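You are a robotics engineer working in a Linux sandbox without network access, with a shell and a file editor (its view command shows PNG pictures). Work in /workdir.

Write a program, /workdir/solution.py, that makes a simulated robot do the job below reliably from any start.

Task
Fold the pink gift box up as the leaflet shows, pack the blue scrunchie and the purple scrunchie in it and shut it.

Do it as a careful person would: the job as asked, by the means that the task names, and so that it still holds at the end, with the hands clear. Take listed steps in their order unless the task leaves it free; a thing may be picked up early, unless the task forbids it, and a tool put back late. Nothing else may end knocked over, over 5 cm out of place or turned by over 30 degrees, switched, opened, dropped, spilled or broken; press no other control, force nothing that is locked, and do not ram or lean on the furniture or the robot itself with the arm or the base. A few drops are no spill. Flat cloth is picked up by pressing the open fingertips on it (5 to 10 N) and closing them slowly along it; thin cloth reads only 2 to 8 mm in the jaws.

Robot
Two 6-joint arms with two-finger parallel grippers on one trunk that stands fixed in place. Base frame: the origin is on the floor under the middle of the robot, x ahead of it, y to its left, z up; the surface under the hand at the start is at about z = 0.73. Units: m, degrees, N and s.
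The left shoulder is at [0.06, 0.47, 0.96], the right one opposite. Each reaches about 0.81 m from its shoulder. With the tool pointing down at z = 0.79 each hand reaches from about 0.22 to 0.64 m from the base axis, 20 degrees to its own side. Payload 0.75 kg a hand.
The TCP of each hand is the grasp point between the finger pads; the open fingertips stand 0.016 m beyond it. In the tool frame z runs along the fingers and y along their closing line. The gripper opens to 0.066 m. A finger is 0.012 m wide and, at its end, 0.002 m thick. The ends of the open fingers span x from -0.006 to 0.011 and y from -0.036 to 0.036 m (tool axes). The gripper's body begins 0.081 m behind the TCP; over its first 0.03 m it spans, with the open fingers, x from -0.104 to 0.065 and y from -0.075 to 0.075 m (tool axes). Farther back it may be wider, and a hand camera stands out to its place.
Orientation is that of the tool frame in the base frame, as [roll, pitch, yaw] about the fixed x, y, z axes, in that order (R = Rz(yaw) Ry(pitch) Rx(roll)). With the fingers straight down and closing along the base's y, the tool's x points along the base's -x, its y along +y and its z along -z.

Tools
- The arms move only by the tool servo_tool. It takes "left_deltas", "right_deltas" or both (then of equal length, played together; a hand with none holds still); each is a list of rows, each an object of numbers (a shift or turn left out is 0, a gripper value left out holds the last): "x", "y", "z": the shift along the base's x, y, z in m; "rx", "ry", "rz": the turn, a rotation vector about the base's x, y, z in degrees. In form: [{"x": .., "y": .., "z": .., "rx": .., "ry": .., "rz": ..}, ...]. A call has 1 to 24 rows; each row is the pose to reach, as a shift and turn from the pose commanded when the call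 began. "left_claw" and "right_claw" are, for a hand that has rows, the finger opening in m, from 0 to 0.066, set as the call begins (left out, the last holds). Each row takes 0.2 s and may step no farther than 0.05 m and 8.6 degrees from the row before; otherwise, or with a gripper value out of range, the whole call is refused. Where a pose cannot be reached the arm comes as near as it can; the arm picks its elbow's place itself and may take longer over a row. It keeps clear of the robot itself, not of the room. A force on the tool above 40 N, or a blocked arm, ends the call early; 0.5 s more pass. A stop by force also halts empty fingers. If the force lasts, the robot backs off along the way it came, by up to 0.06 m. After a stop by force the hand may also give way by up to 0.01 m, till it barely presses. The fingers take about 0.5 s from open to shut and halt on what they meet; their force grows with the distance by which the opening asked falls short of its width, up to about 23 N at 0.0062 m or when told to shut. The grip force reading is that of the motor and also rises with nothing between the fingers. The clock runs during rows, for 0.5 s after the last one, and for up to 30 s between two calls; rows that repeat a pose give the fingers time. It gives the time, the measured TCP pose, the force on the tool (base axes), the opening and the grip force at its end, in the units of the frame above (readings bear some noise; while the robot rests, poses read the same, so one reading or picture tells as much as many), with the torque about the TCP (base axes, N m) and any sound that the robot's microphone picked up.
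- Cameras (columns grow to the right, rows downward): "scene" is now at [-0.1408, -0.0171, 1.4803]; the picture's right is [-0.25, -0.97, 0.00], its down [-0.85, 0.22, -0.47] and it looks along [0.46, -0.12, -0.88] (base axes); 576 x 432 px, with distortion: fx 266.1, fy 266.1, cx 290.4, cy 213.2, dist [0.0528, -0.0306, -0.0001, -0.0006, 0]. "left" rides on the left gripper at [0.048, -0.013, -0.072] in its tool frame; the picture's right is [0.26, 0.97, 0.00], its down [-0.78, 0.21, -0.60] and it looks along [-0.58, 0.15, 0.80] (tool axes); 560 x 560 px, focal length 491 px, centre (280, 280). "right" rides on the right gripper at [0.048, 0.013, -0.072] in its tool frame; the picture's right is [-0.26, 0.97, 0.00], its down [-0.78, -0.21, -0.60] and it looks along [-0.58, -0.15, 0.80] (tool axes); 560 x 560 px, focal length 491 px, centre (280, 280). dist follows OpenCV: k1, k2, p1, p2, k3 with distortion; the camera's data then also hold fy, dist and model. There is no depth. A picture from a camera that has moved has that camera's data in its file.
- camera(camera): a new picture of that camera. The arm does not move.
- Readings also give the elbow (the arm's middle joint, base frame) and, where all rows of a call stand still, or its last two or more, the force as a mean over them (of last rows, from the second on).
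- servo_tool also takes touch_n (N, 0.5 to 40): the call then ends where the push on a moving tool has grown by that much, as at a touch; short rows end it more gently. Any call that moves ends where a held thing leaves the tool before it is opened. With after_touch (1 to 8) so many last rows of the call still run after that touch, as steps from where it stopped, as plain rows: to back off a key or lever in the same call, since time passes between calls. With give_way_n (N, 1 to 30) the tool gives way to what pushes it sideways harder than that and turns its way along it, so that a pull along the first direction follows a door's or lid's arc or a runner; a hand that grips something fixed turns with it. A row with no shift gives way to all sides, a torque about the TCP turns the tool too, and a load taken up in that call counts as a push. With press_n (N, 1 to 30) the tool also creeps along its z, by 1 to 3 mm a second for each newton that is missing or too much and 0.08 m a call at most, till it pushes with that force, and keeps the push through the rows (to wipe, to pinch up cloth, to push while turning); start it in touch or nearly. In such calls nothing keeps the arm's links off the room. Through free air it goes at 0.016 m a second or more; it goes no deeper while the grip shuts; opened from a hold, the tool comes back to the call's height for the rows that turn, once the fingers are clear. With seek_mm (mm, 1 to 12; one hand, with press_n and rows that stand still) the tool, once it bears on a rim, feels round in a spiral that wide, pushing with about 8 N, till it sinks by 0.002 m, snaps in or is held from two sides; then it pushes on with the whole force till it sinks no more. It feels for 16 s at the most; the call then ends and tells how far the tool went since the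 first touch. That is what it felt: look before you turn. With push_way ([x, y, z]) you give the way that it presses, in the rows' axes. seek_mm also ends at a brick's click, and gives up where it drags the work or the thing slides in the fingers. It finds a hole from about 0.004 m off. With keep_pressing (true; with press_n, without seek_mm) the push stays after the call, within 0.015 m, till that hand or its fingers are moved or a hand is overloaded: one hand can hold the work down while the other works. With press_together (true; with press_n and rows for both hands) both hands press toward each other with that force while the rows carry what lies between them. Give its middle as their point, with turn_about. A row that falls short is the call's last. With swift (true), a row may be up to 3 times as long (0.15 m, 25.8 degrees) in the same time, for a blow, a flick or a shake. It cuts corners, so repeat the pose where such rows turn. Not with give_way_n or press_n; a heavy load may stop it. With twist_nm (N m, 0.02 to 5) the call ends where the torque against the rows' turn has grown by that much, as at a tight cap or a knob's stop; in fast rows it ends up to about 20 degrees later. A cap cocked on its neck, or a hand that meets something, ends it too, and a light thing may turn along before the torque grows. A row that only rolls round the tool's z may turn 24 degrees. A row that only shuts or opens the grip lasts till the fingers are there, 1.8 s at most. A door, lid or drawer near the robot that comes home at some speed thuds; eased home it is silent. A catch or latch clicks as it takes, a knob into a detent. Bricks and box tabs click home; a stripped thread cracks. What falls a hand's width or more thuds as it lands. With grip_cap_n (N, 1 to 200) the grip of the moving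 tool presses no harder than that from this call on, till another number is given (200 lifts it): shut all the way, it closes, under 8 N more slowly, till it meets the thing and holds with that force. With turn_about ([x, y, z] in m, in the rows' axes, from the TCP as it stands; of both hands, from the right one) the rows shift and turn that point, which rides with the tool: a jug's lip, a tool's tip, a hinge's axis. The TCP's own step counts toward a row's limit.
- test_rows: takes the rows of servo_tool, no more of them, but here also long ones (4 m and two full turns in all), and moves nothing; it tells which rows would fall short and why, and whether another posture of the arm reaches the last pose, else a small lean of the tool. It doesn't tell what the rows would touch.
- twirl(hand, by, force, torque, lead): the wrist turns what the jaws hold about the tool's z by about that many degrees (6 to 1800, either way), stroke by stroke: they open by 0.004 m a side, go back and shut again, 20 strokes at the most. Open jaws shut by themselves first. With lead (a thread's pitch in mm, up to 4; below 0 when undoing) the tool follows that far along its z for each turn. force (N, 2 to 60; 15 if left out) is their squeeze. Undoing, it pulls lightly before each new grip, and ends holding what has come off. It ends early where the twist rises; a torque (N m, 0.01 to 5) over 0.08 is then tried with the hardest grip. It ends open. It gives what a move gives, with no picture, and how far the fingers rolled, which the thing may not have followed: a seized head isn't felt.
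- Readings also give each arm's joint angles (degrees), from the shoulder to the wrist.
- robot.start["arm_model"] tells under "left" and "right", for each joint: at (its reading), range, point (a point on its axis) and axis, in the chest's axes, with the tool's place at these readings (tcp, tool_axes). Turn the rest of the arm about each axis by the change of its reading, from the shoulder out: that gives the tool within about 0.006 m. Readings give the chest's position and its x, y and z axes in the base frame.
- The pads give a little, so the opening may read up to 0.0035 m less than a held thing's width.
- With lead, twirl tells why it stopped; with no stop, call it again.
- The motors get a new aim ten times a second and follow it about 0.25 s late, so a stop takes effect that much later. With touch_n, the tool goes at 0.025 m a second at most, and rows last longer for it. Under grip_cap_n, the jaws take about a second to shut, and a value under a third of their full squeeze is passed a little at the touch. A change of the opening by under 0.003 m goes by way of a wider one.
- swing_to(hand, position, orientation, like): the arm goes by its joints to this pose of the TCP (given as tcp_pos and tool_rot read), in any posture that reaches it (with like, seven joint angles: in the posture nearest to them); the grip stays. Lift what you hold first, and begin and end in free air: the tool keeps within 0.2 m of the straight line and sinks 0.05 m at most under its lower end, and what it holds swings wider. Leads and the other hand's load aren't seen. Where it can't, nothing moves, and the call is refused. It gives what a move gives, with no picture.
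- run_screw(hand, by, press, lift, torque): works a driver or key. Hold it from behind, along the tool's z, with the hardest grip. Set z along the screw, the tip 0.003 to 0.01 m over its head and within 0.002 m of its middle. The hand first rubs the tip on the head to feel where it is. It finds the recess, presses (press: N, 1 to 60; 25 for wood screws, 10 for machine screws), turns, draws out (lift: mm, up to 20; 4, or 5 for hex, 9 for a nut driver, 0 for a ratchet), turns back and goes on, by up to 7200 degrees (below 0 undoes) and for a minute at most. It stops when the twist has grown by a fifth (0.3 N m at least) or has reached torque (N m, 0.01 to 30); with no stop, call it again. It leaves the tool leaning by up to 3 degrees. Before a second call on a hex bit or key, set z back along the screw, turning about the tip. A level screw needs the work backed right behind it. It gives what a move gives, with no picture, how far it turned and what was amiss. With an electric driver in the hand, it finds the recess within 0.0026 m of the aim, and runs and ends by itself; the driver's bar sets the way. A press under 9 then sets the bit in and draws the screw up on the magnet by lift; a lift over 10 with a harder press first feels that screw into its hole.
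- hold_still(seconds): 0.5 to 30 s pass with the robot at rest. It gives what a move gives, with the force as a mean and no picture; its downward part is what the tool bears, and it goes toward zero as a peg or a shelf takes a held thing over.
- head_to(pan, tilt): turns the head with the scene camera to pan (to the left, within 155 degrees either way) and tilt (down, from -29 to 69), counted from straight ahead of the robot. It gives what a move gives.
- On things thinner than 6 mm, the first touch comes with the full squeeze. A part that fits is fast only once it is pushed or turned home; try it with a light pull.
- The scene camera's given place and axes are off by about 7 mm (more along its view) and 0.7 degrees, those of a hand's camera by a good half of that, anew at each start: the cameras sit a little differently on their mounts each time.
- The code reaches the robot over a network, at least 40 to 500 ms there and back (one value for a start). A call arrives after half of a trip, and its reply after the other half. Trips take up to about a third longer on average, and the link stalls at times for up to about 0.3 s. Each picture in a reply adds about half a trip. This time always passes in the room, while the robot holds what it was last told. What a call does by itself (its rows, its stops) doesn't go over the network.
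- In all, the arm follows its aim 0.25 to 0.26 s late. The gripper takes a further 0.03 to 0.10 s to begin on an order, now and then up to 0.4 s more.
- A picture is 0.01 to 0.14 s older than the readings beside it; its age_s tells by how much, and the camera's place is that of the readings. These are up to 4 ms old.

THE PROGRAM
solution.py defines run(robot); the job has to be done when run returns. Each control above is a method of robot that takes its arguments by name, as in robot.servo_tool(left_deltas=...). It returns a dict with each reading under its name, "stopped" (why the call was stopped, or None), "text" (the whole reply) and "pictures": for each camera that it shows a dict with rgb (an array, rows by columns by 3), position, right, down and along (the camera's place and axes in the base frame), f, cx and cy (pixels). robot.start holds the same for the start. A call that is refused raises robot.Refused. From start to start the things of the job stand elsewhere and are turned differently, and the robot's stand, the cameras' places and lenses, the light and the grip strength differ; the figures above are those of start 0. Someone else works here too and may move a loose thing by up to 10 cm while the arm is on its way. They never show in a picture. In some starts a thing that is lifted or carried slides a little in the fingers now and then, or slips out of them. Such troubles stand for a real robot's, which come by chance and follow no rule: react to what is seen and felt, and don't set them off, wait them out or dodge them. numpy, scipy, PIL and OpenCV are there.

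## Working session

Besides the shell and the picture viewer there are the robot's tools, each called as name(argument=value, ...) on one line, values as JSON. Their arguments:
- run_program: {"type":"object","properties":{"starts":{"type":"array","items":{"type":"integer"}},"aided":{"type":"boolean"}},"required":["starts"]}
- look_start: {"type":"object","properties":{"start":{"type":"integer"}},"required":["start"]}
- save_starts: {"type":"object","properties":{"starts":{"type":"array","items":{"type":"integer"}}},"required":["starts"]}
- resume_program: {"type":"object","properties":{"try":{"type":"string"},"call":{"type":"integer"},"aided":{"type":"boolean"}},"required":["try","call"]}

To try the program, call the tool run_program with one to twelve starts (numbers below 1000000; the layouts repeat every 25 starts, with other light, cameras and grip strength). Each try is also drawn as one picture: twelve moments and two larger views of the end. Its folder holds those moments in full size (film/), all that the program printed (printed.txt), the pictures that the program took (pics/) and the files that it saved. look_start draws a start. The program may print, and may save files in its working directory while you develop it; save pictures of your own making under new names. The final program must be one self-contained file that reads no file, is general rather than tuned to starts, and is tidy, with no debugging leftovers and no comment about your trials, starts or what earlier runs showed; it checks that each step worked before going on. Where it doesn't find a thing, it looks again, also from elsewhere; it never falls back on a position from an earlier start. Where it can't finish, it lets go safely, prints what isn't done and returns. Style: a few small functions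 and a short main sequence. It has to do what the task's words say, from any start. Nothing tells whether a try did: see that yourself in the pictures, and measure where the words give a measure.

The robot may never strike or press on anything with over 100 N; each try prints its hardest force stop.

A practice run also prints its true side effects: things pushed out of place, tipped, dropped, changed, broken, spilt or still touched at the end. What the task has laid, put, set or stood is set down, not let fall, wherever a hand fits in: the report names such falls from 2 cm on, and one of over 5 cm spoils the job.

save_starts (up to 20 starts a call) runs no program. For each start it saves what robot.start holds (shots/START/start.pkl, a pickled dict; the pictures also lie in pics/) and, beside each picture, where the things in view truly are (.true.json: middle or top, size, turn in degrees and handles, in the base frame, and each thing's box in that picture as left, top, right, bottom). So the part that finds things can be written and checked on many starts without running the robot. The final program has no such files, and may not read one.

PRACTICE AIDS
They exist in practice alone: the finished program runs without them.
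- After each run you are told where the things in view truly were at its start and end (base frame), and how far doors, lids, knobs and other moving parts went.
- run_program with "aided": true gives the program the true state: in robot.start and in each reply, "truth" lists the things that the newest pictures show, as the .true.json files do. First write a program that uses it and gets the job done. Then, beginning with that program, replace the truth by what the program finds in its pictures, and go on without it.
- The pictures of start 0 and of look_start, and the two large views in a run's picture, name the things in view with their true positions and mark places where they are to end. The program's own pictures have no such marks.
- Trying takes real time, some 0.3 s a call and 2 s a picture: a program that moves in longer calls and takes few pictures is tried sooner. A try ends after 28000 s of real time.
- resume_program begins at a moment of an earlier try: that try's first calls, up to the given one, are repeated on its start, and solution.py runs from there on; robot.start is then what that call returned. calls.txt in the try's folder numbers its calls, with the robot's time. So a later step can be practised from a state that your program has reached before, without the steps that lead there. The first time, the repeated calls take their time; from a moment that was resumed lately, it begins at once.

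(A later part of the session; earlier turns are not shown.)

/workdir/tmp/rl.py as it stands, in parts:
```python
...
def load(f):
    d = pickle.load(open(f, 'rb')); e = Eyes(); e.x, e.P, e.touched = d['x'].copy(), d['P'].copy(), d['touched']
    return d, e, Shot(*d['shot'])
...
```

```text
truly, parts that move: pink gift box lid turns from 90 (shut) to 0 (open) degrees: -0 at the start, -0.2 to 92.6 on the way, 91.9 at the end; pink gift box lid flap turns from 90 (shut) to 0 (open) degrees: 0 at the start, 0 to 146.1 on the way, 87.8 at the end; pink gift box right lid wing turns from 90 (shut) to 0 (open) degrees: 0 at the start, 0 to 172 on the way, 95.5 at the end; pink gift box back wall turns from 90 (shut) to 0 (open) degrees: -0 at the start, -1.2 to 90.7 on the way, 87.5 at the end; pink gift box left lid wing turns from 90 (shut) to 0 (open) degrees: 0 at the start, 0 to 172 on the way, 95.4 at the end; pink gift box right back ear turns from 90 (shut) to 0 (open) degrees: 0 at the start, -77.6 to 172 on the way, 91.8 at the end; pink gift box left back ear turns from 90 (shut) to 0 (open) degrees: 0 at the start, -75.3 to 172 on the way, 91.2 at the end; pink gift box inner wall turns from 90 (shut) to 0 (open) degrees: -0 at the start, -0 to 153.9 on the way, 101.7 at the end

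start 204: the program ran to its end; ended at 1046 s after 599 calls; force stops 0; side effects: none; picture: runs/066_start204/film.png
truly, at the start (base frame, m): pink gift box middle [0.296, -0.01, 0.731], turned 14.0 degrees; blue scrunchie middle [0.489, 0.249, 0.739], turned -138.0 degrees; pink gift box inside top [0.296, -0.008, 0.733], turned 14.0 degrees; purple scrunchie middle [0.503, -0.227, 0.739], turned 152.0 degrees; pink gift box right back ear middle [0.383, 0.103, 0.731], turned to 0.0 degrees (shut 90.0, open 0.0); pink gift box right lid wing middle [0.351, 0.184, 0.731], turned to 0.0 degrees (shut 90.0, open 0.0); pink gift box inner wall middle [0.331, -0.15, 0.731], turned to -0.0 degrees (shut 90.0, open 0.0); pink gift box wall top middle [0.325, -0.123, 0.731], turned to -0.0 degrees (shut 90.0, open 0.0); pink gift box right front ear middle [0.426, -0.07, 0.731], turned to -0.0 degrees (shut 90.0, open 0.0); pink gift box front wall middle [0.318, -0.096, 0.731], turned to -0.0 degrees (shut 90.0, open 0.0); pink gift box right side middle [0.404, 0.017, 0.731], turned to -0.0 degrees (shut 90.0, open 0.0); pink gift box back wall middle [0.275, 0.076, 0.731], turned to -0.0 degrees (shut 90.0, open 0.0); pink gift box lid middle [0.254, 0.157, 0.731], turned to -0.0 degrees (shut 90.0, open 0.0); pink gift box lid flap middle [0.235, 0.234, 0.731], turned to 0.0 degrees (shut 90.0, open 0.0); pink gift box left front ear middle [0.21, -0.124, 0.731], turned to -0.0 degrees (shut 90.0, open 0.0); leaflet middle [0.699, 0.03, 0.863], turned -92.0 degrees
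truly, at the end (base frame, m): blue shorts middle [0.301, 0.571, 0.748], its own corners (two of the hem, then the upper outer ends) [[0.313, 0.688, 0.76], [0.301, 0.54, 0.731], [0.29, 0.614, 0.732], [0.353, 0.642, 0.766]], the middle of its top edge [0.347, 0.664, 0.732], 30% lying open; pink gift box wall top middle [0.367, -0.111, 0.781], turned to 78.9 degrees (shut 90.0, open 0.0); pink gift box inner wall middle [0.367, -0.107, 0.758], turned to 100.1 degrees (shut 90.0, open 0.0); pink gift box lid flap middle [0.367, -0.103, 0.76], turned to 87.2 degrees (shut 90.0, open 0.0); folded blue shorts middle [0.549, 0.573, 0.753], turned -89.0 degrees; folded blue shorts middle [0.538, 0.562, 0.737], turned -91.0 degrees; pink gift box left side middle [0.282, -0.048, 0.756], turned to 90.0 degrees (shut 90.0, open 0.0); pink gift box lid middle [0.369, -0.043, 0.78], turned to 92.5 degrees (shut 90.0, open 0.0); pink gift box right lid wing middle [0.449, -0.047, 0.762], turned to 93.8 degrees (shut 90.0, open 0.0); pink gift box right side middle [0.454, -0.052, 0.756], turned to 91.4 degrees (shut 90.0, open 0.0); pink gift box back wall middle [0.37, 0.015, 0.756], turned to 87.5 degrees (shut 90.0, open 0.0)
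truly, parts that move: pink gift box right back ear turns from 90 (shut) to 0 (open) degrees: 0 at the start, -77.7 to 172 on the way, 91.2 at the end; pink gift box right lid wing turns from 90 (shut) to 0 (open) degrees: 0 at the start, 0 to 172 on the way, 93.8 at the end; pink gift box inner wall turns from 90 (shut) to 0 (open) degrees: -0 at the start, -0 to 154.9 on the way, 100.1 at the end; pink gift box wall top turns from 90 (shut) to 0 (open) degrees: -0 at the start, -0.2 to 81.8 on the way, 78.9 at the end; pink gift box right front ear turns from 90 (shut) to 0 (open) degrees: -0 at the start, -77.7 to 172 on the way, 89.6 at the end; pink gift box front wall turns from 90 (shut) to 0 (open) degrees: -0 at the start, -0.2 to 90.6 on the way, 89.5 at the end; pink gift box right side turns from 90 (shut) to 0 (open) degrees: -0 at the start, -0 to 160.9 on the way, 91.4 at the end; pink gift box back wall turns from 90 (shut) to 0 (open) degrees: -0 at the start, -1 to 90.6 on the way, 87.5 at the end

start 205: the program ran to its end; ended at 1070 s after 598 calls; force stops 0; side effects: none; picture: runs/066_start205/film.png
truly, at the start (base frame, m): pink gift box middle [0.462, -0.011, 0.731], turned 9.0 degrees; blue scrunchie middle [0.499, 0.383, 0.739], turned -45.0 degrees; pink gift box inside top [0.462, -0.009, 0.733], turned 9.0 degrees; purple scrunchie middle [0.554, -0.27, 0.739], turned -59.0 degrees; pink gift box lid flap middle [0.425, 0.238, 0.731], turned to 0.0 degrees (shut 90.0, open 0.0); pink gift box lid middle [0.437, 0.16, 0.731], turned to -0.0 degrees (shut 90.0, open 0.0); pink gift box right lid wing middle [0.535, 0.177, 0.731], turned to 0.0 degrees (shut 90.0, open 0.0); pink gift box left lid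 wing middle [0.337, 0.148, 0.731], turned to 0.0 degrees (shut 90.0, open 0.0); pink gift box back wall middle [0.449, 0.077, 0.731], turned to -0.0 degrees (shut 90.0, open 0.0); pink gift box right back ear middle [0.559, 0.093, 0.731], turned to 0.0 degrees (shut 90.0, open 0.0); pink gift box left back ear middle [0.34, 0.06, 0.731], turned to 0.0 degrees (shut 90.0, open 0.0); pink gift box left front ear middle [0.366, -0.116, 0.731], turned to -0.0 degrees (shut 90.0, open 0.0); pink gift box left side middle [0.352, -0.027, 0.731], turned to -0.0 degrees (shut 90.0, open 0.0); pink gift box right side middle [0.572, 0.006, 0.731], turned to -0.0 degrees (shut 90.0, open 0.0); pink gift box wall top middle [0.48, -0.126, 0.731], turned to -0.0 degrees (shut 90.0, open 0.0); pink gift box front wall middle [0.476, -0.098, 0.731], turned to -0.0 degrees (shut 90.0, open 0.0)
truly, at the end (base frame, m): blue shorts middle [0.451, 0.621, 0.748], its own corners (two of the hem, then the upper outer ends) [[0.463, 0.738, 0.76], [0.452, 0.59, 0.731], [0.44, 0.664, 0.732], [0.503, 0.692, 0.766]], the middle of its top edge [0.497, 0.714, 0.732], 30% lying open; pink gift box wall top middle [0.373, -0.11, 0.781], turned to 77.7 degrees (shut 90.0, open 0.0); pink gift box inner wall middle [0.373, -0.106, 0.758], turned to 101.3 degrees (shut 90.0, open 0.0); pink gift box lid flap middle [0.373, -0.101, 0.76], turned to 87.1 degrees (shut 90.0, open 0.0); pink gift box left side middle [0.286, -0.049, 0.756], turned to 90.0 degrees (shut 90.0, open 0.0); pink gift box left lid wing middle [0.292, -0.045, 0.762], turned to 93.2 degrees (shut 90.0, open 0.0); pink gift box lid middle [0.373, -0.042, 0.78], turned to 92.6 degrees (shut 90.0, open 0.0); pink gift box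 back wall middle [0.373, 0.017, 0.756], turned to 87.6 degrees (shut 90.0, open 0.0); pink gift box right lid wing middle [0.453, -0.044, 0.762], turned to 94.0 degrees (shut 90.0, open 0.0); pink gift box right side middle [0.459, -0.048, 0.756], turned to 91.4 degrees (shut 90.0, open 0.0)
truly, parts that move: pink gift box lid flap turns from 90 (shut) to 0 (open) degrees: 0 at the start, 0 to 140.5 on the way, 87.1 at the end; pink gift box lid turns from 90 (shut) to 0 (open) degrees: -0 at the start, -0.1 to 92.6 on the way, 92.6 at the end; pink gift box right lid wing turns from 90 (shut) to 0 (open) degrees: 0 at the start, 0 to 172 on the way, 94 at the end; pink gift box left lid wing turns from 90 (shut) to 0 (open) degrees: 0 at the start, 0 to 172 on the way, 93.2 at the end; pink gift box back wall turns from 90 (shut) to 0 (open) degrees: -0 at the start, -0.7 to 90.7 on the way, 87.6 at the end; pink gift box right back ear turns from 90 (shut) to 0 (open) degrees: 0 at the start, -76.6 to 172 on the way, 91.5 at the end; pink gift box left back ear turns from 90 (shut) to 0 (open) degrees: 0 at the start, -74.9 to 172 on the way, 90.9 at the end; pink gift box left front ear turns from 90 (shut) to 0 (open) degrees: -0 at the start, -77.6 to 172 on the way, 89.6 at the end

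start 206: the program ran to its end; ended at 1003 s after 582 calls; force stops 0; side effects: none; picture: runs/066_start206/film.png
truly, at the start (base frame, m): pink gift box middle [0.414, 0.01, 0.731], turned -24.0 degrees; blue scrunchie middle [0.428, 0.401, 0.739], turned -90.0 degrees; pink gift box inside top [0.415, 0.011, 0.733], turned -24.0 degrees; purple scrunchie middle [0.545, -0.28, 0.739], turned -51.0 degrees; pink gift box left lid wing middle [0.394, 0.21, 0.731], turned to 0.0 degrees (shut 90.0, open 0.0); pink gift box left back ear middle [0.348, 0.135, 0.731], turned to 0.0 degrees (shut 90.0, open 0.0); pink gift box lid middle [0.484, 0.167, 0.731], turned to -0.0 degrees (shut 90.0, open 0.0); pink gift box back wall middle [0.45, 0.091, 0.731], turned to -0.0 degrees (shut 90.0, open 0.0); pink gift box left side middle [0.313, 0.055, 0.731], turned to -0.0 degrees (shut 90.0, open 0.0); pink gift box lid flap middle [0.516, 0.239, 0.731], turned to 0.0 degrees (shut 90.0, open 0.0); pink gift box right lid wing middle [0.577, 0.129, 0.731], turned to 0.0 degrees (shut 90.0, open 0.0); pink gift box right back ear middle [0.551, 0.045, 0.731], turned to 0.0 degrees (shut 90.0, open 0.0); pink gift box left front ear middle [0.276, -0.028, 0.731], turned to -0.0 degrees (shut 90.0, open 0.0); pink gift box front wall middle [0.378, -0.072, 0.731], turned to -0.0 degrees (shut 90.0, open 0.0); pink gift box right side middle [0.516, -0.035, 0.731], turned to -0.0 degrees (shut 90.0, open 0.0); pink gift box wall top middle [0.367, -0.097, 0.731], turned to -0.0 degrees (shut 90.0, open 0.0)
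truly, at the end (base frame, m): blue shorts middle [0.401, 0.621, 0.748], its own corners (two of the hem, then the upper outer ends) [[0.413, 0.738, 0.76], [0.402, 0.59, 0.731], [0.39, 0.664, 0.732], [0.453, 0.692, 0.766]], the middle of its top edge [0.447, 0.714, 0.732], 30% lying open; pink gift box wall top middle [0.367, -0.114, 0.781], turned to 79.6 degrees (shut 90.0, open 0.0); pink gift box inner wall middle [0.367, -0.111, 0.758], turned to 99.4 degrees (shut 90.0, open 0.0); pink gift box lid flap middle [0.367, -0.106, 0.76], turned to 87.1 degrees (shut 90.0, open 0.0); pink gift box left side middle [0.282, -0.052, 0.756], turned to 89.8 degrees (shut 90.0, open 0.0); pink gift box left lid wing middle [0.288, -0.048, 0.762], turned to 93.8 degrees (shut 90.0, open 0.0); pink gift box lid middle [0.369, -0.046, 0.78], turned to 92.6 degrees (shut 90.0, open 0.0); pink gift box right lid wing middle [0.45, -0.051, 0.762], turned to 93.4 degrees (shut 90.0, open 0.0); pink gift box right side middle [0.454, -0.055, 0.756], turned to 91.4 degrees (shut 90.0, open 0.0); pink gift box back wall middle [0.37, 0.012, 0.756], turned to 87.5 degrees (shut 90.0, open 0.0)
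truly, parts that move: pink gift box left lid wing turns from 90 (shut) to 0 (open) degrees: 0 at the start, 0 to 172 on the way, 93.8 at the end; pink gift box left back ear turns from 90 (shut) to 0 (open) degrees: 0 at the start, -75.5 to 172 on the way, 90.7 at the end; pink gift box lid turns from 90 (shut) to 0 (open) degrees: -0 at the start, -0.2 to 92.6 on the way, 92.6 at the end; pink gift box back wall turns from 90 (shut) to 0 (open) degrees: -0 at the start, -0.7 to 90.6 on the way, 87.5 at the end; pink gift box left side turns from 90 (shut) to 0 (open) degrees: -0 at the start, -0 to 160.8 on the way, 89.8 at the end; pink gift box lid flap turns from 90 (shut) to 0 (open) degrees: 0 at the start, 0 to 144 on the way, 87.1 at the end; pink gift box right lid wing turns from 90 (shut) to 0 (open) degrees: 0 at the start, 0 to 172 on the way, 93.4 at the end; pink gift box right back ear turns from 90 (shut) to 0 (open) degrees: 0 at the start, -78.4 to 172 on the way, 91.3 at the end

start 213: the program ran to its end; ended at 1207 s after 588 calls; force stops 0; side effects: none; picture: runs/066_start213/film.png
truly, at the start (base frame, m): pink gift box middle [0.374, -0.03, 0.731], turned 22.0 degrees; blue scrunchie middle [0.311, 0.307, 0.739], turned 152.0 degrees; pink gift box inside top [0.374, -0.028, 0.733], turned 22.0 degrees; purple scrunchie middle [0.299, -0.314, 0.739], turned 32.0 degrees; pink gift box lid middle [0.309, 0.13, 0.731], turned to -0.0 degrees (shut 90.0, open 0.0); pink gift box back wall middle [0.341, 0.053, 0.731], turned to -0.0 degrees (shut 90.0, open 0.0); pink gift box right lid wing middle [0.401, 0.17, 0.731], turned to 0.0 degrees (shut 90.0, open 0.0); pink gift box right back ear middle [0.444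, 0.094, 0.731], turned to 0.0 degrees (shut 90.0, open 0.0); pink gift box lid flap middle [0.279, 0.203, 0.731], turned to 0.0 degrees (shut 90.0, open 0.0); pink gift box left lid wing middle [0.215, 0.095, 0.731], turned to 0.0 degrees (shut 90.0, open 0.0); pink gift box inner wall middle [0.429, -0.163, 0.731], turned to -0.0 degrees (shut 90.0, open 0.0); pink gift box wall top middle [0.418, -0.138, 0.731], turned to -0.0 degrees (shut 90.0, open 0.0); pink gift box front wall middle [0.408, -0.112, 0.731], turned to -0.0 degrees (shut 90.0, open 0.0); pink gift box left back ear middle [0.238, 0.01, 0.731], turned to 0.0 degrees (shut 90.0, open 0.0); pink gift box left front ear middle [0.305, -0.155, 0.731], turned to -0.0 degrees (shut 90.0, open 0.0); pink gift box right side middle [0.477, 0.012, 0.731], turned to -0.0 degrees (shut 90.0, open 0.0)
truly, at the end (base frame, m): blue shorts middle [0.351, 0.521, 0.748], its own corners (two of the hem, then the upper outer ends) [[0.363, 0.638, 0.76], [0.351, 0.49, 0.731], [0.34, 0.564, 0.732], [0.403, 0.592, 0.766]], the middle of its top edge [0.397, 0.614, 0.732], 30% lying open; pink gift box wall top middle [0.387, -0.101, 0.781], turned to 80.5 degrees (shut 90.0, open 0.0); pink gift box inner wall middle [0.387, -0.098, 0.757], turned to 98.6 degrees (shut 90.0, open 0.0); pink gift box lid flap middle [0.388, -0.093, 0.762], turned to 87.9 degrees (shut 90.0, open 0.0); folded blue shorts middle [0.599, 0.523, 0.753], turned -89.0 degrees; folded blue shorts middle [0.588, 0.512, 0.737], turned -91.0 degrees; pink gift box left side middle [0.302, -0.039, 0.756], turned to 89.9 degrees (shut 90.0, open 0.0); pink gift box left lid wing middle [0.308, -0.035, 0.763], turned to 95.5 degrees (shut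 90.0, open 0.0); pink gift box lid middle [0.389, -0.033, 0.781], turned to 91.7 degrees (shut 90.0, open 0.0); pink gift box back wall middle [0.39, 0.025, 0.756], turned to 87.5 degrees (shut 90.0, open 0.0); pink gift box right lid wing middle [0.469, -0.038, 0.763], turned to 95.3 degrees (shut 90.0, open 0.0)
truly, parts that move: pink gift box lid turns from 90 (shut) to 0 (open) degrees: -0 at the start, -0.1 to 92.6 on the way, 91.7 at the end; pink gift box back wall turns from 90 (shut) to 0 (open) degrees: -0 at the start, -1 to 90.7 on the way, 87.5 at the end; pink gift box right lid wing turns from 90 (shut) to 0 (open) degrees: 0 at the start, 0 to 172 on the way, 95.3 at the end; pink gift box right back ear turns from 90 (shut) to 0 (open) degrees: 0 at the start, -77.6 to 172 on the way, 91.8 at the end; pink gift box lid flap turns from 90 (shut) to 0 (open) degrees: 0 at the start, 0 to 145.1 on the way, 87.9 at the end; pink gift box left lid wing turns from 90 (shut) to 0 (open) degrees: 0 at the start, 0 to 172 on the way, 95.5 at the end; pink gift box inner wall turns from 90 (shut) to 0 (open) degrees: -0 at the start, -0 to 154.9 on the way, 98.6 at the end; pink gift box wall top turns from 90 (shut) to 0 (open) degrees: -0 at the start, -0.3 to 82.9 on the way, 80.5 at the end

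start 214: the program ran to its end; ended at 1171 s after 581 calls; force stops 0; side effects: none; picture: runs/066_start214/film.png
truly, at the start (base frame, m): pink gift box middle [0.367, -0.076, 0.731], turned 165.0 degrees; blue scrunchie middle [0.441, 0.239, 0.739], turned 97.0 degrees; pink gift box inside top [0.366, -0.078, 0.733], turned 165.0 degrees; purple scrunchie middle [0.391, -0.401, 0.739], turned 6.0 degrees; pink gift box lid middle [0.321, -0.242, 0.731], turned to -0.0 degrees (shut 90.0, open 0.0); pink gift box left lid wing middle [0.417, -0.271, 0.731], turned to 0.0 degrees (shut 90.0, open 0.0); pink gift box lid flap middle [0.3, -0.318, 0.731], turned to 0.0 degrees (shut 90.0, open 0.0); pink gift box back wall middle [0.343, -0.162, 0.731], turned to -0.0 degrees (shut 90.0, open 0.0); pink gift box right front ear middle [0.284, 0.04, 0.731], turned to -0.0 degrees (shut 90.0, open 0.0); pink gift box left back ear middle [0.45, -0.191, 0.731], turned to 0.0 degrees (shut 90.0, open 0.0); pink gift box right lid wing middle [0.224, -0.218, 0.731], turned to 0.0 degrees (shut 90.0, open 0.0); pink gift box right side middle [0.26, -0.047, 0.731], turned to -0.0 degrees (shut 90.0, open 0.0); pink gift box front wall middle [0.39, 0.01, 0.731], turned to -0.0 degrees (shut 90.0, open 0.0); pink gift box wall top middle [0.398, 0.036, 0.731], turned to -0.0 degrees (shut 90.0, open 0.0); pink gift box inner wall middle [0.405, 0.063, 0.731], turned to -0.0 degrees (shut 90.0, open 0.0); pink gift box right back ear middle [0.236, -0.132, 0.731], turned to 0.0 degrees (shut 90.0, open 0.0)
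truly, at the end (base frame, m): pink gift box middle [0.367, 0.049, 0.731], turned -179.0 degrees; blue shorts middle [0.301, 0.521, 0.748], its own corners (two of the hem, then the upper outer ends) [[0.313, 0.638, 0.76], [0.301, 0.49, 0.731], [0.29, 0.564, 0.732], [0.353, 0.592, 0.766]], the middle of its top edge [0.347, 0.614, 0.732], 30% lying open; pink gift box wall top middle [0.366, 0.11, 0.781], turned to 80.5 degrees (shut 90.0, open 0.0); pink gift box right front ear middle [0.309, 0.11, 0.756], turned to 89.6 degrees (shut 90.0, open 0.0); folded blue shorts middle [0.549, 0.523, 0.753], turned -89.0 degrees; pink gift box front wall middle [0.366, 0.114, 0.756], turned to 89.5 degrees (shut 90.0, open 0.0); folded blue shorts middle [0.538, 0.512, 0.737], turned -91.0 degrees; pink gift box inner wall middle [0.366, 0.107, 0.757], turned to 98.6 degrees (shut 90.0, open 0.0); pink gift box lid flap middle [0.366, 0.102, 0.758], turned to 86.6 degrees (shut 90.0, open 0.0); pink gift box right side middle [0.28, 0.049, 0.756], turned to 90.0 degrees (shut 90.0, open 0.0); pink gift box right lid wing middle [0.286, 0.044, 0.761], turned to 94.9 degrees (shut 90.0, open 0.0); pink gift box lid middle [0.367, 0.043, 0.78], turned to 93.2 degrees (shut 90.0, open 0.0); pink gift box left lid wing middle [0.447, 0.046, 0.761], turned to 95.3 degrees (shut 90.0, open 0.0); pink gift box left side middle [0.453, 0.05, 0.756], turned to 91.4 degrees (shut 90.0, open 0.0); pink gift box back wall middle [0.367, -0.016, 0.756], turned to 87.7 degrees (shut 90.0, open 0.0); leaflet middle [0.628, -0.155, 0.863], turned -101.0 degrees
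truly, parts that move: pink gift box lid turns from 90 (shut) to 0 (open) degrees: -0 at the start, -0.2 to 93.2 on the way, 93.2 at the end; pink gift box left lid wing turns from 90 (shut) to 0 (open) degrees: 0 at the start, 0 to 172 on the way, 95.3 at the end; pink gift box lid flap turns from 90 (shut) to 0 (open) degrees: 0 at the start, 0 to 138.5 on the way, 86.6 at the end; pink gift box back wall turns from 90 (shut) to 0 (open) degrees: -0 at the start, -1.1 to 90.7 on the way, 87.7 at the end; pink gift box right front ear turns from 90 (shut) to 0 (open) degrees: -0 at the start, -75.7 to 172 on the way, 89.6 at the end; pink gift box left back ear turns from 90 (shut) to 0 (open) degrees: 0 at the start, -77.3 to 171.4 on the way, 92.8 at the end; pink gift box right lid wing turns from 90 (shut) to 0 (open) degrees: 0 at the start, 0 to 172 on the way, 94.9 at the end; pink gift box right side turns from 90 (shut) to 0 (open) degrees: -0 at the start, -0 to 160.7 on the way, 90 at the end

start 216: the program ran to its end; ended at 1153 s after 592 calls; force stops 0; side effects: none; picture: runs/066_start216/film.png
truly, at the start (base frame, m): pink gift box middle [0.317, -0.016, 0.731], turned 3.0 degrees; blue scrunchie middle [0.571, 0.28, 0.739], turned 56.0 degrees; pink gift box inside top [0.317, -0.014, 0.733], turned 3.0 degrees; purple scrunchie middle [0.31, -0.243, 0.739], turned 134.0 degrees; blue shorts middle [0.301, 0.571, 0.748], its own corners (two of the hem, then the upper outer ends) [[0.313, 0.688, 0.76], [0.301, 0.54, 0.731], [0.29, 0.614, 0.732], [0.353, 0.642, 0.766]], the middle of its top edge [0.347, 0.664, 0.732], 30% lying open; pink gift box inner wall middle [0.324, -0.16, 0.731], turned to -0.0 degrees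 (shut 90.0, open 0.0); pink gift box wall top middle [0.322, -0.132, 0.731], turned to -0.0 degrees (shut 90.0, open 0.0); pink gift box front wall middle [0.321, -0.104, 0.731], turned to -0.0 degrees (shut 90.0, open 0.0); pink gift box right front ear middle [0.432, -0.1, 0.731], turned to -0.0 degrees (shut 90.0, open 0.0); pink gift box right side middle [0.428, -0.01, 0.731], turned to -0.0 degrees (shut 90.0, open 0.0); pink gift box left front ear middle [0.21, -0.111, 0.731], turned to -0.0 degrees (shut 90.0, open 0.0); folded blue shorts middle [0.549, 0.573, 0.753], turned -89.0 degrees; folded blue shorts middle [0.538, 0.562, 0.737], turned -91.0 degrees; leaflet middle [0.639, -0.044, 0.863], turned -82.0 degrees; pink gift box left side middle [0.206, -0.021, 0.731], turned to -0.0 degrees (shut 90.0, open 0.0); pink gift box back wall middle [0.312, 0.073, 0.731], turned to -0.0 degrees (shut 90.0, open 0.0)
truly, at the end (base frame, m): blue shorts middle [0.301, 0.571, 0.748], its own corners (two of the hem, then the upper outer ends) [[0.313, 0.688, 0.76], [0.301, 0.54, 0.731], [0.29, 0.614, 0.732], [0.353, 0.642, 0.766]], the middle of its top edge [0.347, 0.664, 0.732], 30% lying open; pink gift box wall top middle [0.365, -0.107, 0.781], turned to 80.0 degrees (shut 90.0, open 0.0); pink gift box inner wall middle [0.365, -0.103, 0.758], turned to 99.0 degrees (shut 90.0, open 0.0); pink gift box lid flap middle [0.365, -0.099, 0.762], turned to 87.7 degrees (shut 90.0, open 0.0); folded blue shorts middle [0.549, 0.573, 0.753], turned -89.0 degrees; folded blue shorts middle [0.538, 0.562, 0.737], turned -91.0 degrees; pink gift box left side middle [0.28, -0.044, 0.756], turned to 89.9 degrees (shut 90.0, open 0.0); pink gift box left lid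 wing middle [0.286, -0.04, 0.763], turned to 95.0 degrees (shut 90.0, open 0.0); pink gift box lid middle [0.367, -0.039, 0.781], turned to 91.9 degrees (shut 90.0, open 0.0); pink gift box back wall middle [0.369, 0.019, 0.756], turned to 87.5 degrees (shut 90.0, open 0.0); pink gift box right lid wing middle [0.447, -0.045, 0.763], turned to 94.9 degrees (shut 90.0, open 0.0)
truly, parts that move: pink gift box inner wall turns from 90 (shut) to 0 (open) degrees: -0 at the start, -0 to 154.8 on the way, 99 at the end; pink gift box wall top turns from 90 (shut) to 0 (open) degrees: -0 at the start, -0.1 to 82.9 on the way, 80 at the end; pink gift box front wall turns from 90 (shut) to 0 (open) degrees: -0 at the start, -0.2 to 90.6 on the way, 89.5 at the end; pink gift box right front ear turns from 90 (shut) to 0 (open) degrees: -0 at the start, -75.6 to 172 on the way, 89.6 at the end; pink gift box right side turns from 90 (shut) to 0 (open) degrees: -0 at the start, -0 to 160.6 on the way, 91.4 at the end; pink gift box left front ear turns from 90 (shut) to 0 (open) degrees: -0 at the start, -73.5 to 172 on the way, 89.6 at the end; pink gift box left side turns from 90 (shut) to 0 (open) degrees: -0 at the start, -0 to 160.6 on the way, 89.9 at the end; pink gift box back wall turns from 90 (shut) to 0 (open) degrees: -0 at the start, -1.1 to 90.7 on the way, 87.5 at the end

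start 219: the program ran to its end; ended at 1189 s after 581 calls; force stops 0; side effects: none; picture: runs/066_start219/film.png
truly, at the start (base frame, m): pink gift box middle [0.343, 0.157, 0.731], turned -171.0 degrees; blue scrunchie middle [0.531, 0.397, 0.739], turned -154.0 degrees; pink gift box inside top [0.344, 0.155, 0.733], turned -171.0 degrees; purple scrunchie middle [0.393, -0.177, 0.739], turned -90.0 degrees; pink gift box lid middle [0.369, -0.013, 0.731], turned to -0.0 degrees (shut 90.0, open 0.0); pink gift box lid flap middle [0.381, -0.091, 0.731], turned to 0.0 degrees (shut 90.0, open 0.0); pink gift box right lid wing middle [0.271, -0.032, 0.731], turned to 0.0 degrees (shut 90.0, open 0.0); pink gift box back wall middle [0.357, 0.069, 0.731], turned to -0.0 degrees (shut 90.0, open 0.0); pink gift box left lid wing middle [0.469, -0.001, 0.731], turned to 0.0 degrees (shut 90.0, open 0.0); pink gift box right back ear middle [0.247, 0.053, 0.731], turned to 0.0 degrees (shut 90.0, open 0.0); pink gift box left back ear middle [0.466, 0.086, 0.731], turned to 0.0 degrees (shut 90.0, open 0.0); pink gift box left front ear middle [0.439, 0.263, 0.731], turned to -0.0 degrees (shut 90.0, open 0.0); pink gift box inner wall middle [0.321, 0.299, 0.731], turned to -0.0 degrees (shut 90.0, open 0.0); pink gift box wall top middle [0.326, 0.272, 0.731], turned to -0.0 degrees (shut 90.0, open 0.0); pink gift box front wall middle [0.33, 0.245, 0.731], turned to -0.0 degrees (shut 90.0, open 0.0); pink gift box right side middle [0.233, 0.14, 0.731], turned to -0.0 degrees (shut 90.0, open 0.0)
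truly, at the end (base frame, m): pink gift box middle [0.376, 0.053, 0.731], turned -179.0 degrees; blue shorts middle [0.351, 0.671, 0.748], its own corners (two of the hem, then the upper outer ends) [[0.363, 0.788, 0.76], [0.352, 0.64, 0.731], [0.34, 0.714, 0.732], [0.403, 0.742, 0.766]], the middle of its top edge [0.397, 0.764, 0.732], 30% lying open; pink gift box wall top middle [0.375, 0.114, 0.781], turned to 82.3 degrees (shut 90.0, open 0.0); pink gift box front wall middle [0.375, 0.118, 0.756], turned to 89.5 degrees (shut 90.0, open 0.0); pink gift box inner wall middle [0.375, 0.111, 0.757], turned to 96.8 degrees (shut 90.0, open 0.0); pink gift box lid flap middle [0.375, 0.106, 0.761], turned to 87.4 degrees (shut 90.0, open 0.0); pink gift box right side middle [0.29, 0.052, 0.756], turned to 90.0 degrees (shut 90.0, open 0.0); pink gift box right lid wing middle [0.295, 0.048, 0.762], turned to 94.0 degrees (shut 90.0, open 0.0); pink gift box lid middle [0.376, 0.046, 0.781], turned to 92.3 degrees (shut 90.0, open 0.0); pink gift box left lid wing middle [0.457, 0.051, 0.763], turned to 95.0 degrees (shut 90.0, open 0.0); pink gift box left side middle [0.462, 0.055, 0.756], turned to 91.4 degrees (shut 90.0, open 0.0); pink gift box back wall middle [0.378, -0.012, 0.756], turned to 87.6 degrees (shut 90.0, open 0.0)
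truly, parts that move: pink gift box lid turns from 90 (shut) to 0 (open) degrees: -0 at the start, -0.1 to 92.6 on the way, 92.3 at the end; pink gift box lid flap turns from 90 (shut) to 0 (open) degrees: 0 at the start, 0 to 140.3 on the way, 87.4 at the end; pink gift box right lid wing turns from 90 (shut) to 0 (open) degrees: 0 at the start, 0 to 172 on the way, 94 at the end; pink gift box back wall turns from 90 (shut) to 0 (open) degrees: -0 at the start, -1.1 to 90.7 on the way, 87.6 at the end; pink gift box left lid wing turns from 90 (shut) to 0 (open) degrees: 0 at the start, 0 to 172 on the way, 95 at the end; pink gift box right back ear turns from 90 (shut) to 0 (open) degrees: 0 at the start, -77 to 172 on the way, 91.5 at the end; pink gift box left back ear turns from 90 (shut) to 0 (open) degrees: 0 at the start, -77.3 to 171.6 on the way, 92.3 at the end; pink gift box left front ear turns from 90 (shut) to 0 (open) degrees: -0 at the start, -76.1 to 172 on the way, 89.6 at the end

start 221: the program ran to its end; ended at 995 s after 572 calls; force stops 0; side effects: none; picture: runs/066_start221/film.png
truly, at the start (base frame, m): pink gift box middle [0.451, 0.027, 0.731], turned -15.0 degrees; blue scrunchie middle [0.544, 0.462, 0.739], turned 12.0 degrees; pink gift box inside top [0.452, 0.029, 0.733], turned -15.0 degrees; purple scrunchie middle [0.334, -0.208, 0.739], turned 138.0 degrees; pink gift box left lid wing middle [0.4, 0.222, 0.731], turned to 0.0 degrees (shut 90.0, open 0.0); pink gift box left back ear middle [0.367, 0.141, 0.731], turned to 0.0 degrees (shut 90.0, open 0.0); pink gift box inner wall middle [0.414, -0.112, 0.731], turned to -0.0 degrees (shut 90.0, open 0.0); pink gift box left front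 ear middle [0.321, -0.031, 0.731], turned to -0.0 degrees (shut 90.0, open 0.0); pink gift box wall top middle [0.421, -0.086, 0.731], turned to -0.0 degrees (shut 90.0, open 0.0); pink gift box front wall middle [0.428, -0.059, 0.731], turned to -0.0 degrees (shut 90.0, open 0.0); pink gift box lid middle [0.496, 0.193, 0.731], turned to -0.0 degrees (shut 90.0, open 0.0); pink gift box back wall middle [0.474, 0.113, 0.731], turned to -0.0 degrees (shut 90.0, open 0.0); pink gift box left side middle [0.344, 0.056, 0.731], turned to -0.0 degrees (shut 90.0, open 0.0); pink gift box lid flap middle [0.516, 0.27, 0.731], turned to 0.0 degrees (shut 90.0, open 0.0); pink gift box right front ear middle [0.535, -0.089, 0.731], turned to -0.0 degrees (shut 90.0, open 0.0); pink gift box right lid wing middle [0.593, 0.17, 0.731], turned to 0.0 degrees (shut 90.0, open 0.0)
truly, at the end (base frame, m): pink gift box wall top middle [0.369, -0.109, 0.781], turned to 78.5 degrees (shut 90.0, open 0.0); blue shorts middle [0.401, 0.671, 0.748], its own corners (two of the hem, then the upper outer ends) [[0.413, 0.788, 0.76], [0.401, 0.64, 0.731], [0.39, 0.714, 0.732], [0.453, 0.742, 0.766]], the middle of its top edge [0.447, 0.764, 0.732], 30% lying open; pink gift box inner wall middle [0.369, -0.106, 0.758], turned to 100.5 degrees (shut 90.0, open 0.0); pink gift box lid flap middle [0.369, -0.101, 0.76], turned to 86.9 degrees (shut 90.0, open 0.0); pink gift box left side middle [0.282, -0.048, 0.756], turned to 89.9 degrees (shut 90.0, open 0.0); pink gift box lid middle [0.369, -0.041, 0.78], turned to 92.8 degrees (shut 90.0, open 0.0); pink gift box right lid wing middle [0.45, -0.044, 0.762], turned to 93.5 degrees (shut 90.0, open 0.0); pink gift box right side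 middle [0.455, -0.049, 0.756], turned to 91.4 degrees (shut 90.0, open 0.0)
truly, parts that move: pink gift box left lid wing turns from 90 (shut) to 0 (open) degrees: 0 at the start, 0 to 172 on the way, 93.6 at the end; pink gift box left back ear turns from 90 (shut) to 0 (open) degrees: 0 at the start, -77.3 to 172 on the way, 90.7 at the end; pink gift box inner wall turns from 90 (shut) to 0 (open) degrees: -0 at the start, -0 to 154.9 on the way, 100.5 at the end; pink gift box left front ear turns from 90 (shut) to 0 (open) degrees: -0 at the start, -77.3 to 172 on the way, 89.6 at the end; pink gift box wall top turns from 90 (shut) to 0 (open) degrees: -0 at the start, -0.1 to 82.7 on the way, 78.5 at the end; pink gift box front wall turns from 90 (shut) to 0 (open) degrees: -0 at the start, -0.3 to 90.6 on the way, 89.5 at the end; pink gift box lid turns from 90 (shut) to 0 (open) degrees: -0 at the start, -0.1 to 92.8 on the way, 92.8 at the end; pink gift box back wall turns from 90 (shut) to 0 (open) degrees: -0 at the start, -1 to 90.6 on the way, 87.5 at the end

start 224: the program ran to its end; ended at 999 s after 604 calls; force stops 0; side effects: none; picture: runs/066_start224/film.png
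truly, at the start (base frame, m): pink gift box middle [0.398, 0.094, 0.731], turned -172.0 degrees; blue scrunchie middle [0.393, 0.399, 0.739], turned -21.0 degrees; pink gift box inside top [0.399, 0.092, 0.733], turned -172.0 degrees; purple scrunchie middle [0.378, -0.23, 0.739], turned -110.0 degrees; pink gift box inner wall middle [0.378, 0.237, 0.731], turned to -0.0 degrees (shut 90.0, open 0.0); pink gift box wall top middle [0.382, 0.21, 0.731], turned to -0.0 degrees (shut 90.0, open 0.0); pink gift box front wall middle [0.386, 0.182, 0.731], turned to -0.0 degrees (shut 90.0, open 0.0); pink gift box right back ear middle [0.301, -0.009, 0.731], turned to 0.0 degrees (shut 90.0, open 0.0); pink gift box right lid wing middle [0.324, -0.094, 0.731], turned to 0.0 degrees (shut 90.0, open 0.0); pink gift box right front ear middle [0.276, 0.167, 0.731], turned to -0.0 degrees (shut 90.0, open 0.0); pink gift box left front ear middle [0.495, 0.199, 0.731], turned to -0.0 degrees (shut 90.0, open 0.0); pink gift box right side middle [0.288, 0.078, 0.731], turned to -0.0 degrees (shut 90.0, open 0.0); pink gift box back wall middle [0.411, 0.006, 0.731], turned to -0.0 degrees (shut 90.0, open 0.0); pink gift box lid middle [0.423, -0.076, 0.731], turned to -0.0 degrees (shut 90.0, open 0.0); pink gift box lid flap middle [0.434, -0.155, 0.731], turned to 0.0 degrees (shut 90.0, open 0.0); pink gift box left side middle [0.508, 0.11, 0.731], turned to -0.0 degrees (shut 90.0, open 0.0)
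truly, at the end (base frame, m): pink gift box middle [0.376, 0.052, 0.731], turned -178.0 degrees; blue shorts middle [0.351, 0.621, 0.748], its own corners (two of the hem, then the upper outer ends) [[0.363, 0.738, 0.76], [0.352, 0.59, 0.731], [0.34, 0.664, 0.732], [0.403, 0.692, 0.766]], the middle of its top edge [0.397, 0.714, 0.732], 30% lying open; pink gift box wall top middle [0.373, 0.113, 0.781], turned to 79.2 degrees (shut 90.0, open 0.0); pink gift box front wall middle [0.373, 0.116, 0.756], turned to 89.5 degrees (shut 90.0, open 0.0); pink gift box inner wall middle [0.373, 0.109, 0.758], turned to 99.8 degrees (shut 90.0, open 0.0); pink gift box lid flap middle [0.373, 0.104, 0.76], turned to 87.0 degrees (shut 90.0, open 0.0); pink gift box right side middle [0.289, 0.048, 0.756], turned to 89.8 degrees (shut 90.0, open 0.0); pink gift box right lid wing middle [0.295, 0.044, 0.762], turned to 93.6 degrees (shut 90.0, open 0.0); pink gift box lid middle [0.376, 0.045, 0.78], turned to 92.7 degrees (shut 90.0, open 0.0); folded blue shorts middle [0.6, 0.623, 0.753], turned -89.0 degrees; folded blue shorts middle [0.588, 0.612, 0.737], turned -91.0 degrees; pink gift box left lid wing middle [0.457, 0.051, 0.762], turned to 93.2 degrees (shut 90.0, open 0.0); pink gift box left side middle [0.461, 0.055, 0.756], turned to 91.4 degrees (shut 90.0, open 0.0); pink gift box back wall middle [0.378, -0.013, 0.756], turned to 87.5 degrees (shut 90.0, open 0.0)
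truly, parts that move: pink gift box inner wall turns from 90 (shut) to 0 (open) degrees: -0 at the start, -0 to 154.4 on the way, 99.8 at the end; pink gift box wall top turns from 90 (shut) to 0 (open) degrees: -0 at the start, -0.1 to 82.3 on the way, 79.2 at the end; pink gift box front wall turns from 90 (shut) to 0 (open) degrees: -0 at the start, -0.2 to 90.7 on the way, 89.5 at the end; pink gift box right back ear turns from 90 (shut) to 0 (open) degrees: 0 at the start, -77.6 to 172 on the way, 90.5 at the end; pink gift box right lid wing turns from 90 (shut) to 0 (open) degrees: 0 at the start, 0 to 172 on the way, 93.6 at the end; pink gift box right front ear turns from 90 (shut) to 0 (open) degrees: -0 at the start, -76.5 to 172 on the way, 89.6 at the end; pink gift box left front ear turns from 90 (shut) to 0 (open) degrees: -0 at the start, -77.1 to 172 on the way, 89.6 at the end; pink gift box right side turns from 90 (shut) to 0 (open) degrees: -0 at the start, -0 to 161 on the way, 89.8 at the end
```

```bash
cd /workdir && cp solution.py tmp/final_066.py && ls runs/066_start200 runs/066_start200/film; ls runs/066_start200/pics | tail -12; for d in runs/066_*; do echo "$d: $(cat $d/printed.txt | head -3)"; done; cat mont.py
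```

```text
runs/066_start200:
calls.txt
film
film.png
pics
printed.txt
solution.py

runs/066_start200/film:
00_0s.png
01_49s.png
02_89s.png
03_133s.png
04_211s.png
05_330s.png
06_505s.png
07_659s.png
08_813s.png
09_851s.png
10_922s.png
11_988s.png
585_scene.json
585_scene.png
586_scene.json
586_scene.png
587_scene.json
587_scene.png
589_left.json
589_left.png
591_right.json
591_right.png
625_right.json
625_right.png
runs/066_start200: 
runs/066_start202: 
runs/066_start203: 
runs/066_start204: 
runs/066_start205: 
runs/066_start206: 
runs/066_start213: 
runs/066_start214: 
runs/066_start216: 
runs/066_start219: 
runs/066_start221: 
runs/066_start224: 
import sys, numpy as np
from PIL import Image, ImageDraw
def mont(files, out, cols=3, rot=False, scale=1.0):
    ims=[Image.open(f).convert('RGB') for f in files]
    if rot: ims=[i.rotate(180) if 'scene' not in f and 'film' not in f else i for i,f in zip(ims,files)]
    ims=[i.resize((int(i.width*scale),int(i.height*scale)),Image.LANCZOS) for i in ims]
    w=max(i.width for i in ims); h=max(i.height for i in ims)
    rows=(len(ims)+cols-1)//cols
    M=Image.new('RGB',(w*min(cols,len(ims)),h*rows))
    for k,(i,f) in enumerate(zip(ims,files)):
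        ImageDraw.Draw(i).text((4,4),f.split('/')[-1],fill=(255,255,0))
        M.paste(i,(k%cols*w,k//cols*h))
    M.save(out)
if __name__=='__main__':
    a=sys.argv[1:]
    rot='-r' in a; a=[x for x in a if x!='-r']
    mont(a[3:],a[0],int(a[1]),rot,float(a[2]))
```

View /workdir/runs/066_start202/film.png

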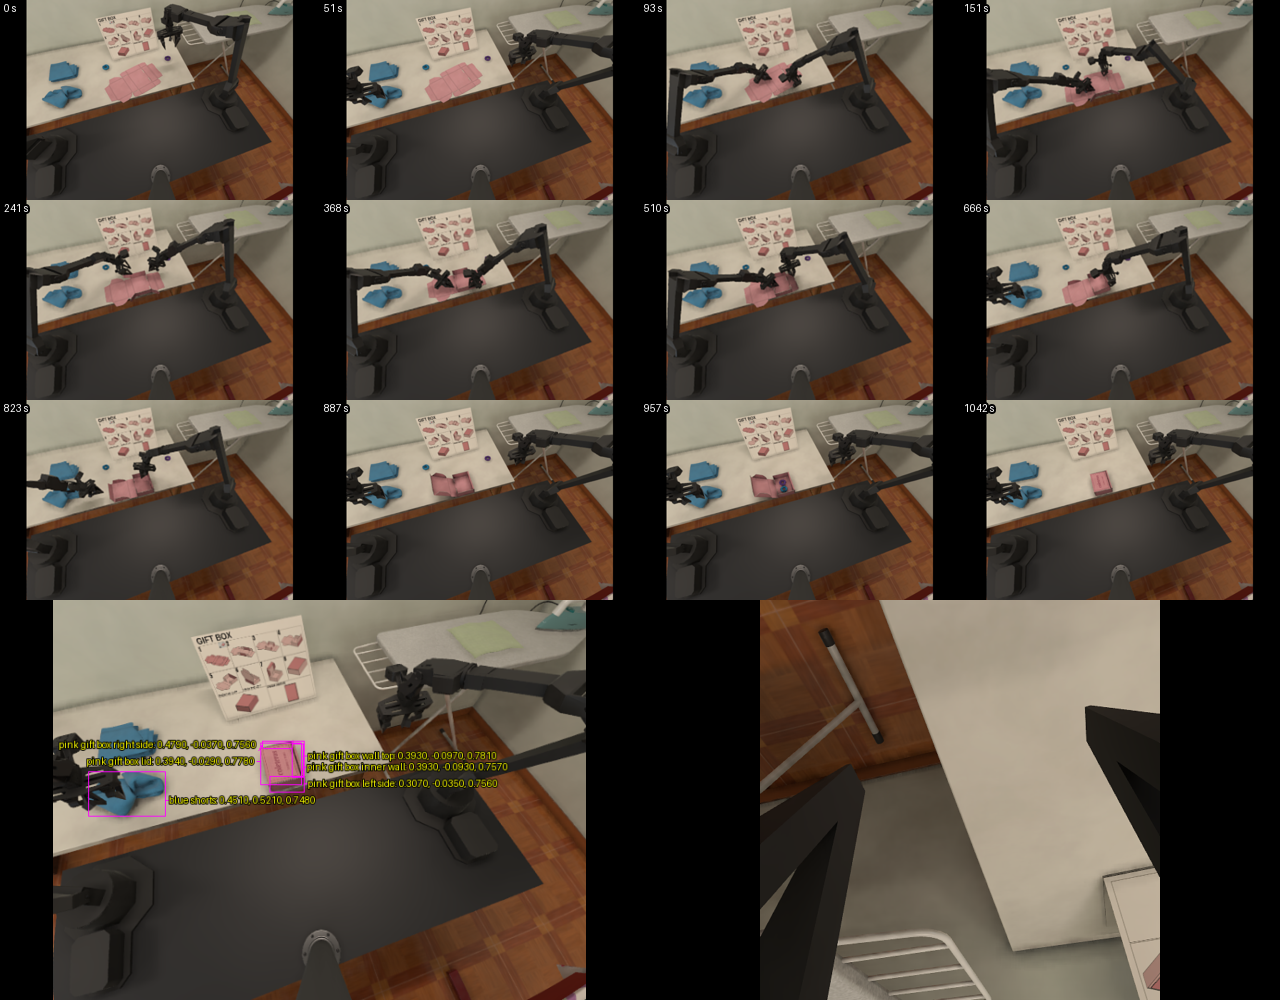

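```bash
cd /workdir && cat > tmp/ends.py <<'EOF'
import sys, glob, json, numpy as np
from PIL import Image, ImageDraw
runs = sorted(glob.glob('runs/%s_*' % sys.argv[1]))
W = 250
M = Image.new('RGB', (W * 6, W * ((len(runs) + 1) // 2)))
for k, d in enumerate(runs):
    sc = sorted(glob.glob(d + '/pics/*_scene.png'))[-1]
    hands = sorted(glob.glob(d + '/pics/*_left.png') + glob.glob(d + '/pics/*_right.png'))
    j = json.load(open(sc[:-4] + '.json'))
    P = np.array([0.375, 0, 0.75]) - j['position']
    c = np.array([P @ j['right'], P @ j['down']]) / (P @ j['along']) * j.get('f', j.get('fx', 266)) + [j['cx'], j['cy']]
    a = Image.open(sc).convert('RGB').crop((c[0] - 55, c[1] - 55, c[0] + 55, c[1] + 55)).resize((W, W), Image.LANCZOS)
    b = Image.open(hands[-2]).convert('RGB').resize((W, W), Image.LANCZOS)
    e = Image.open(hands[-1]).convert('RGB').resize((W, W), Image.LANCZOS)
    ImageDraw.Draw(a).text((4, 4), d[5:], fill=(255, 255, 0))
    for i, im in enumerate((a, b, e)): M.paste(im, ((k % 2 * 3 + i) * W, k // 2 * W))
M.save('tmp/ends.png')
EOF
python3 tmp/ends.py 066; head -5 runs/066_start200/calls.txt | cut -c1-300; grep -ci "thud\|slid\|slip" runs/066_*/calls.txt
```

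```text
1 0.8 s swing_to
2 1.6 s swing_to
3 4.7 s servo_tool
4 7.6 s servo_tool
5 7.7 s camera
runs/066_start200/calls.txt:0
runs/066_start202/calls.txt:0
runs/066_start203/calls.txt:0
runs/066_start204/calls.txt:0
runs/066_start205/calls.txt:0
runs/066_start206/calls.txt:0
runs/066_start213/calls.txt:0
runs/066_start214/calls.txt:0
runs/066_start216/calls.txt:0
runs/066_start219/calls.txt:0
runs/066_start221/calls.txt:0
runs/066_start224/calls.txt:0
```

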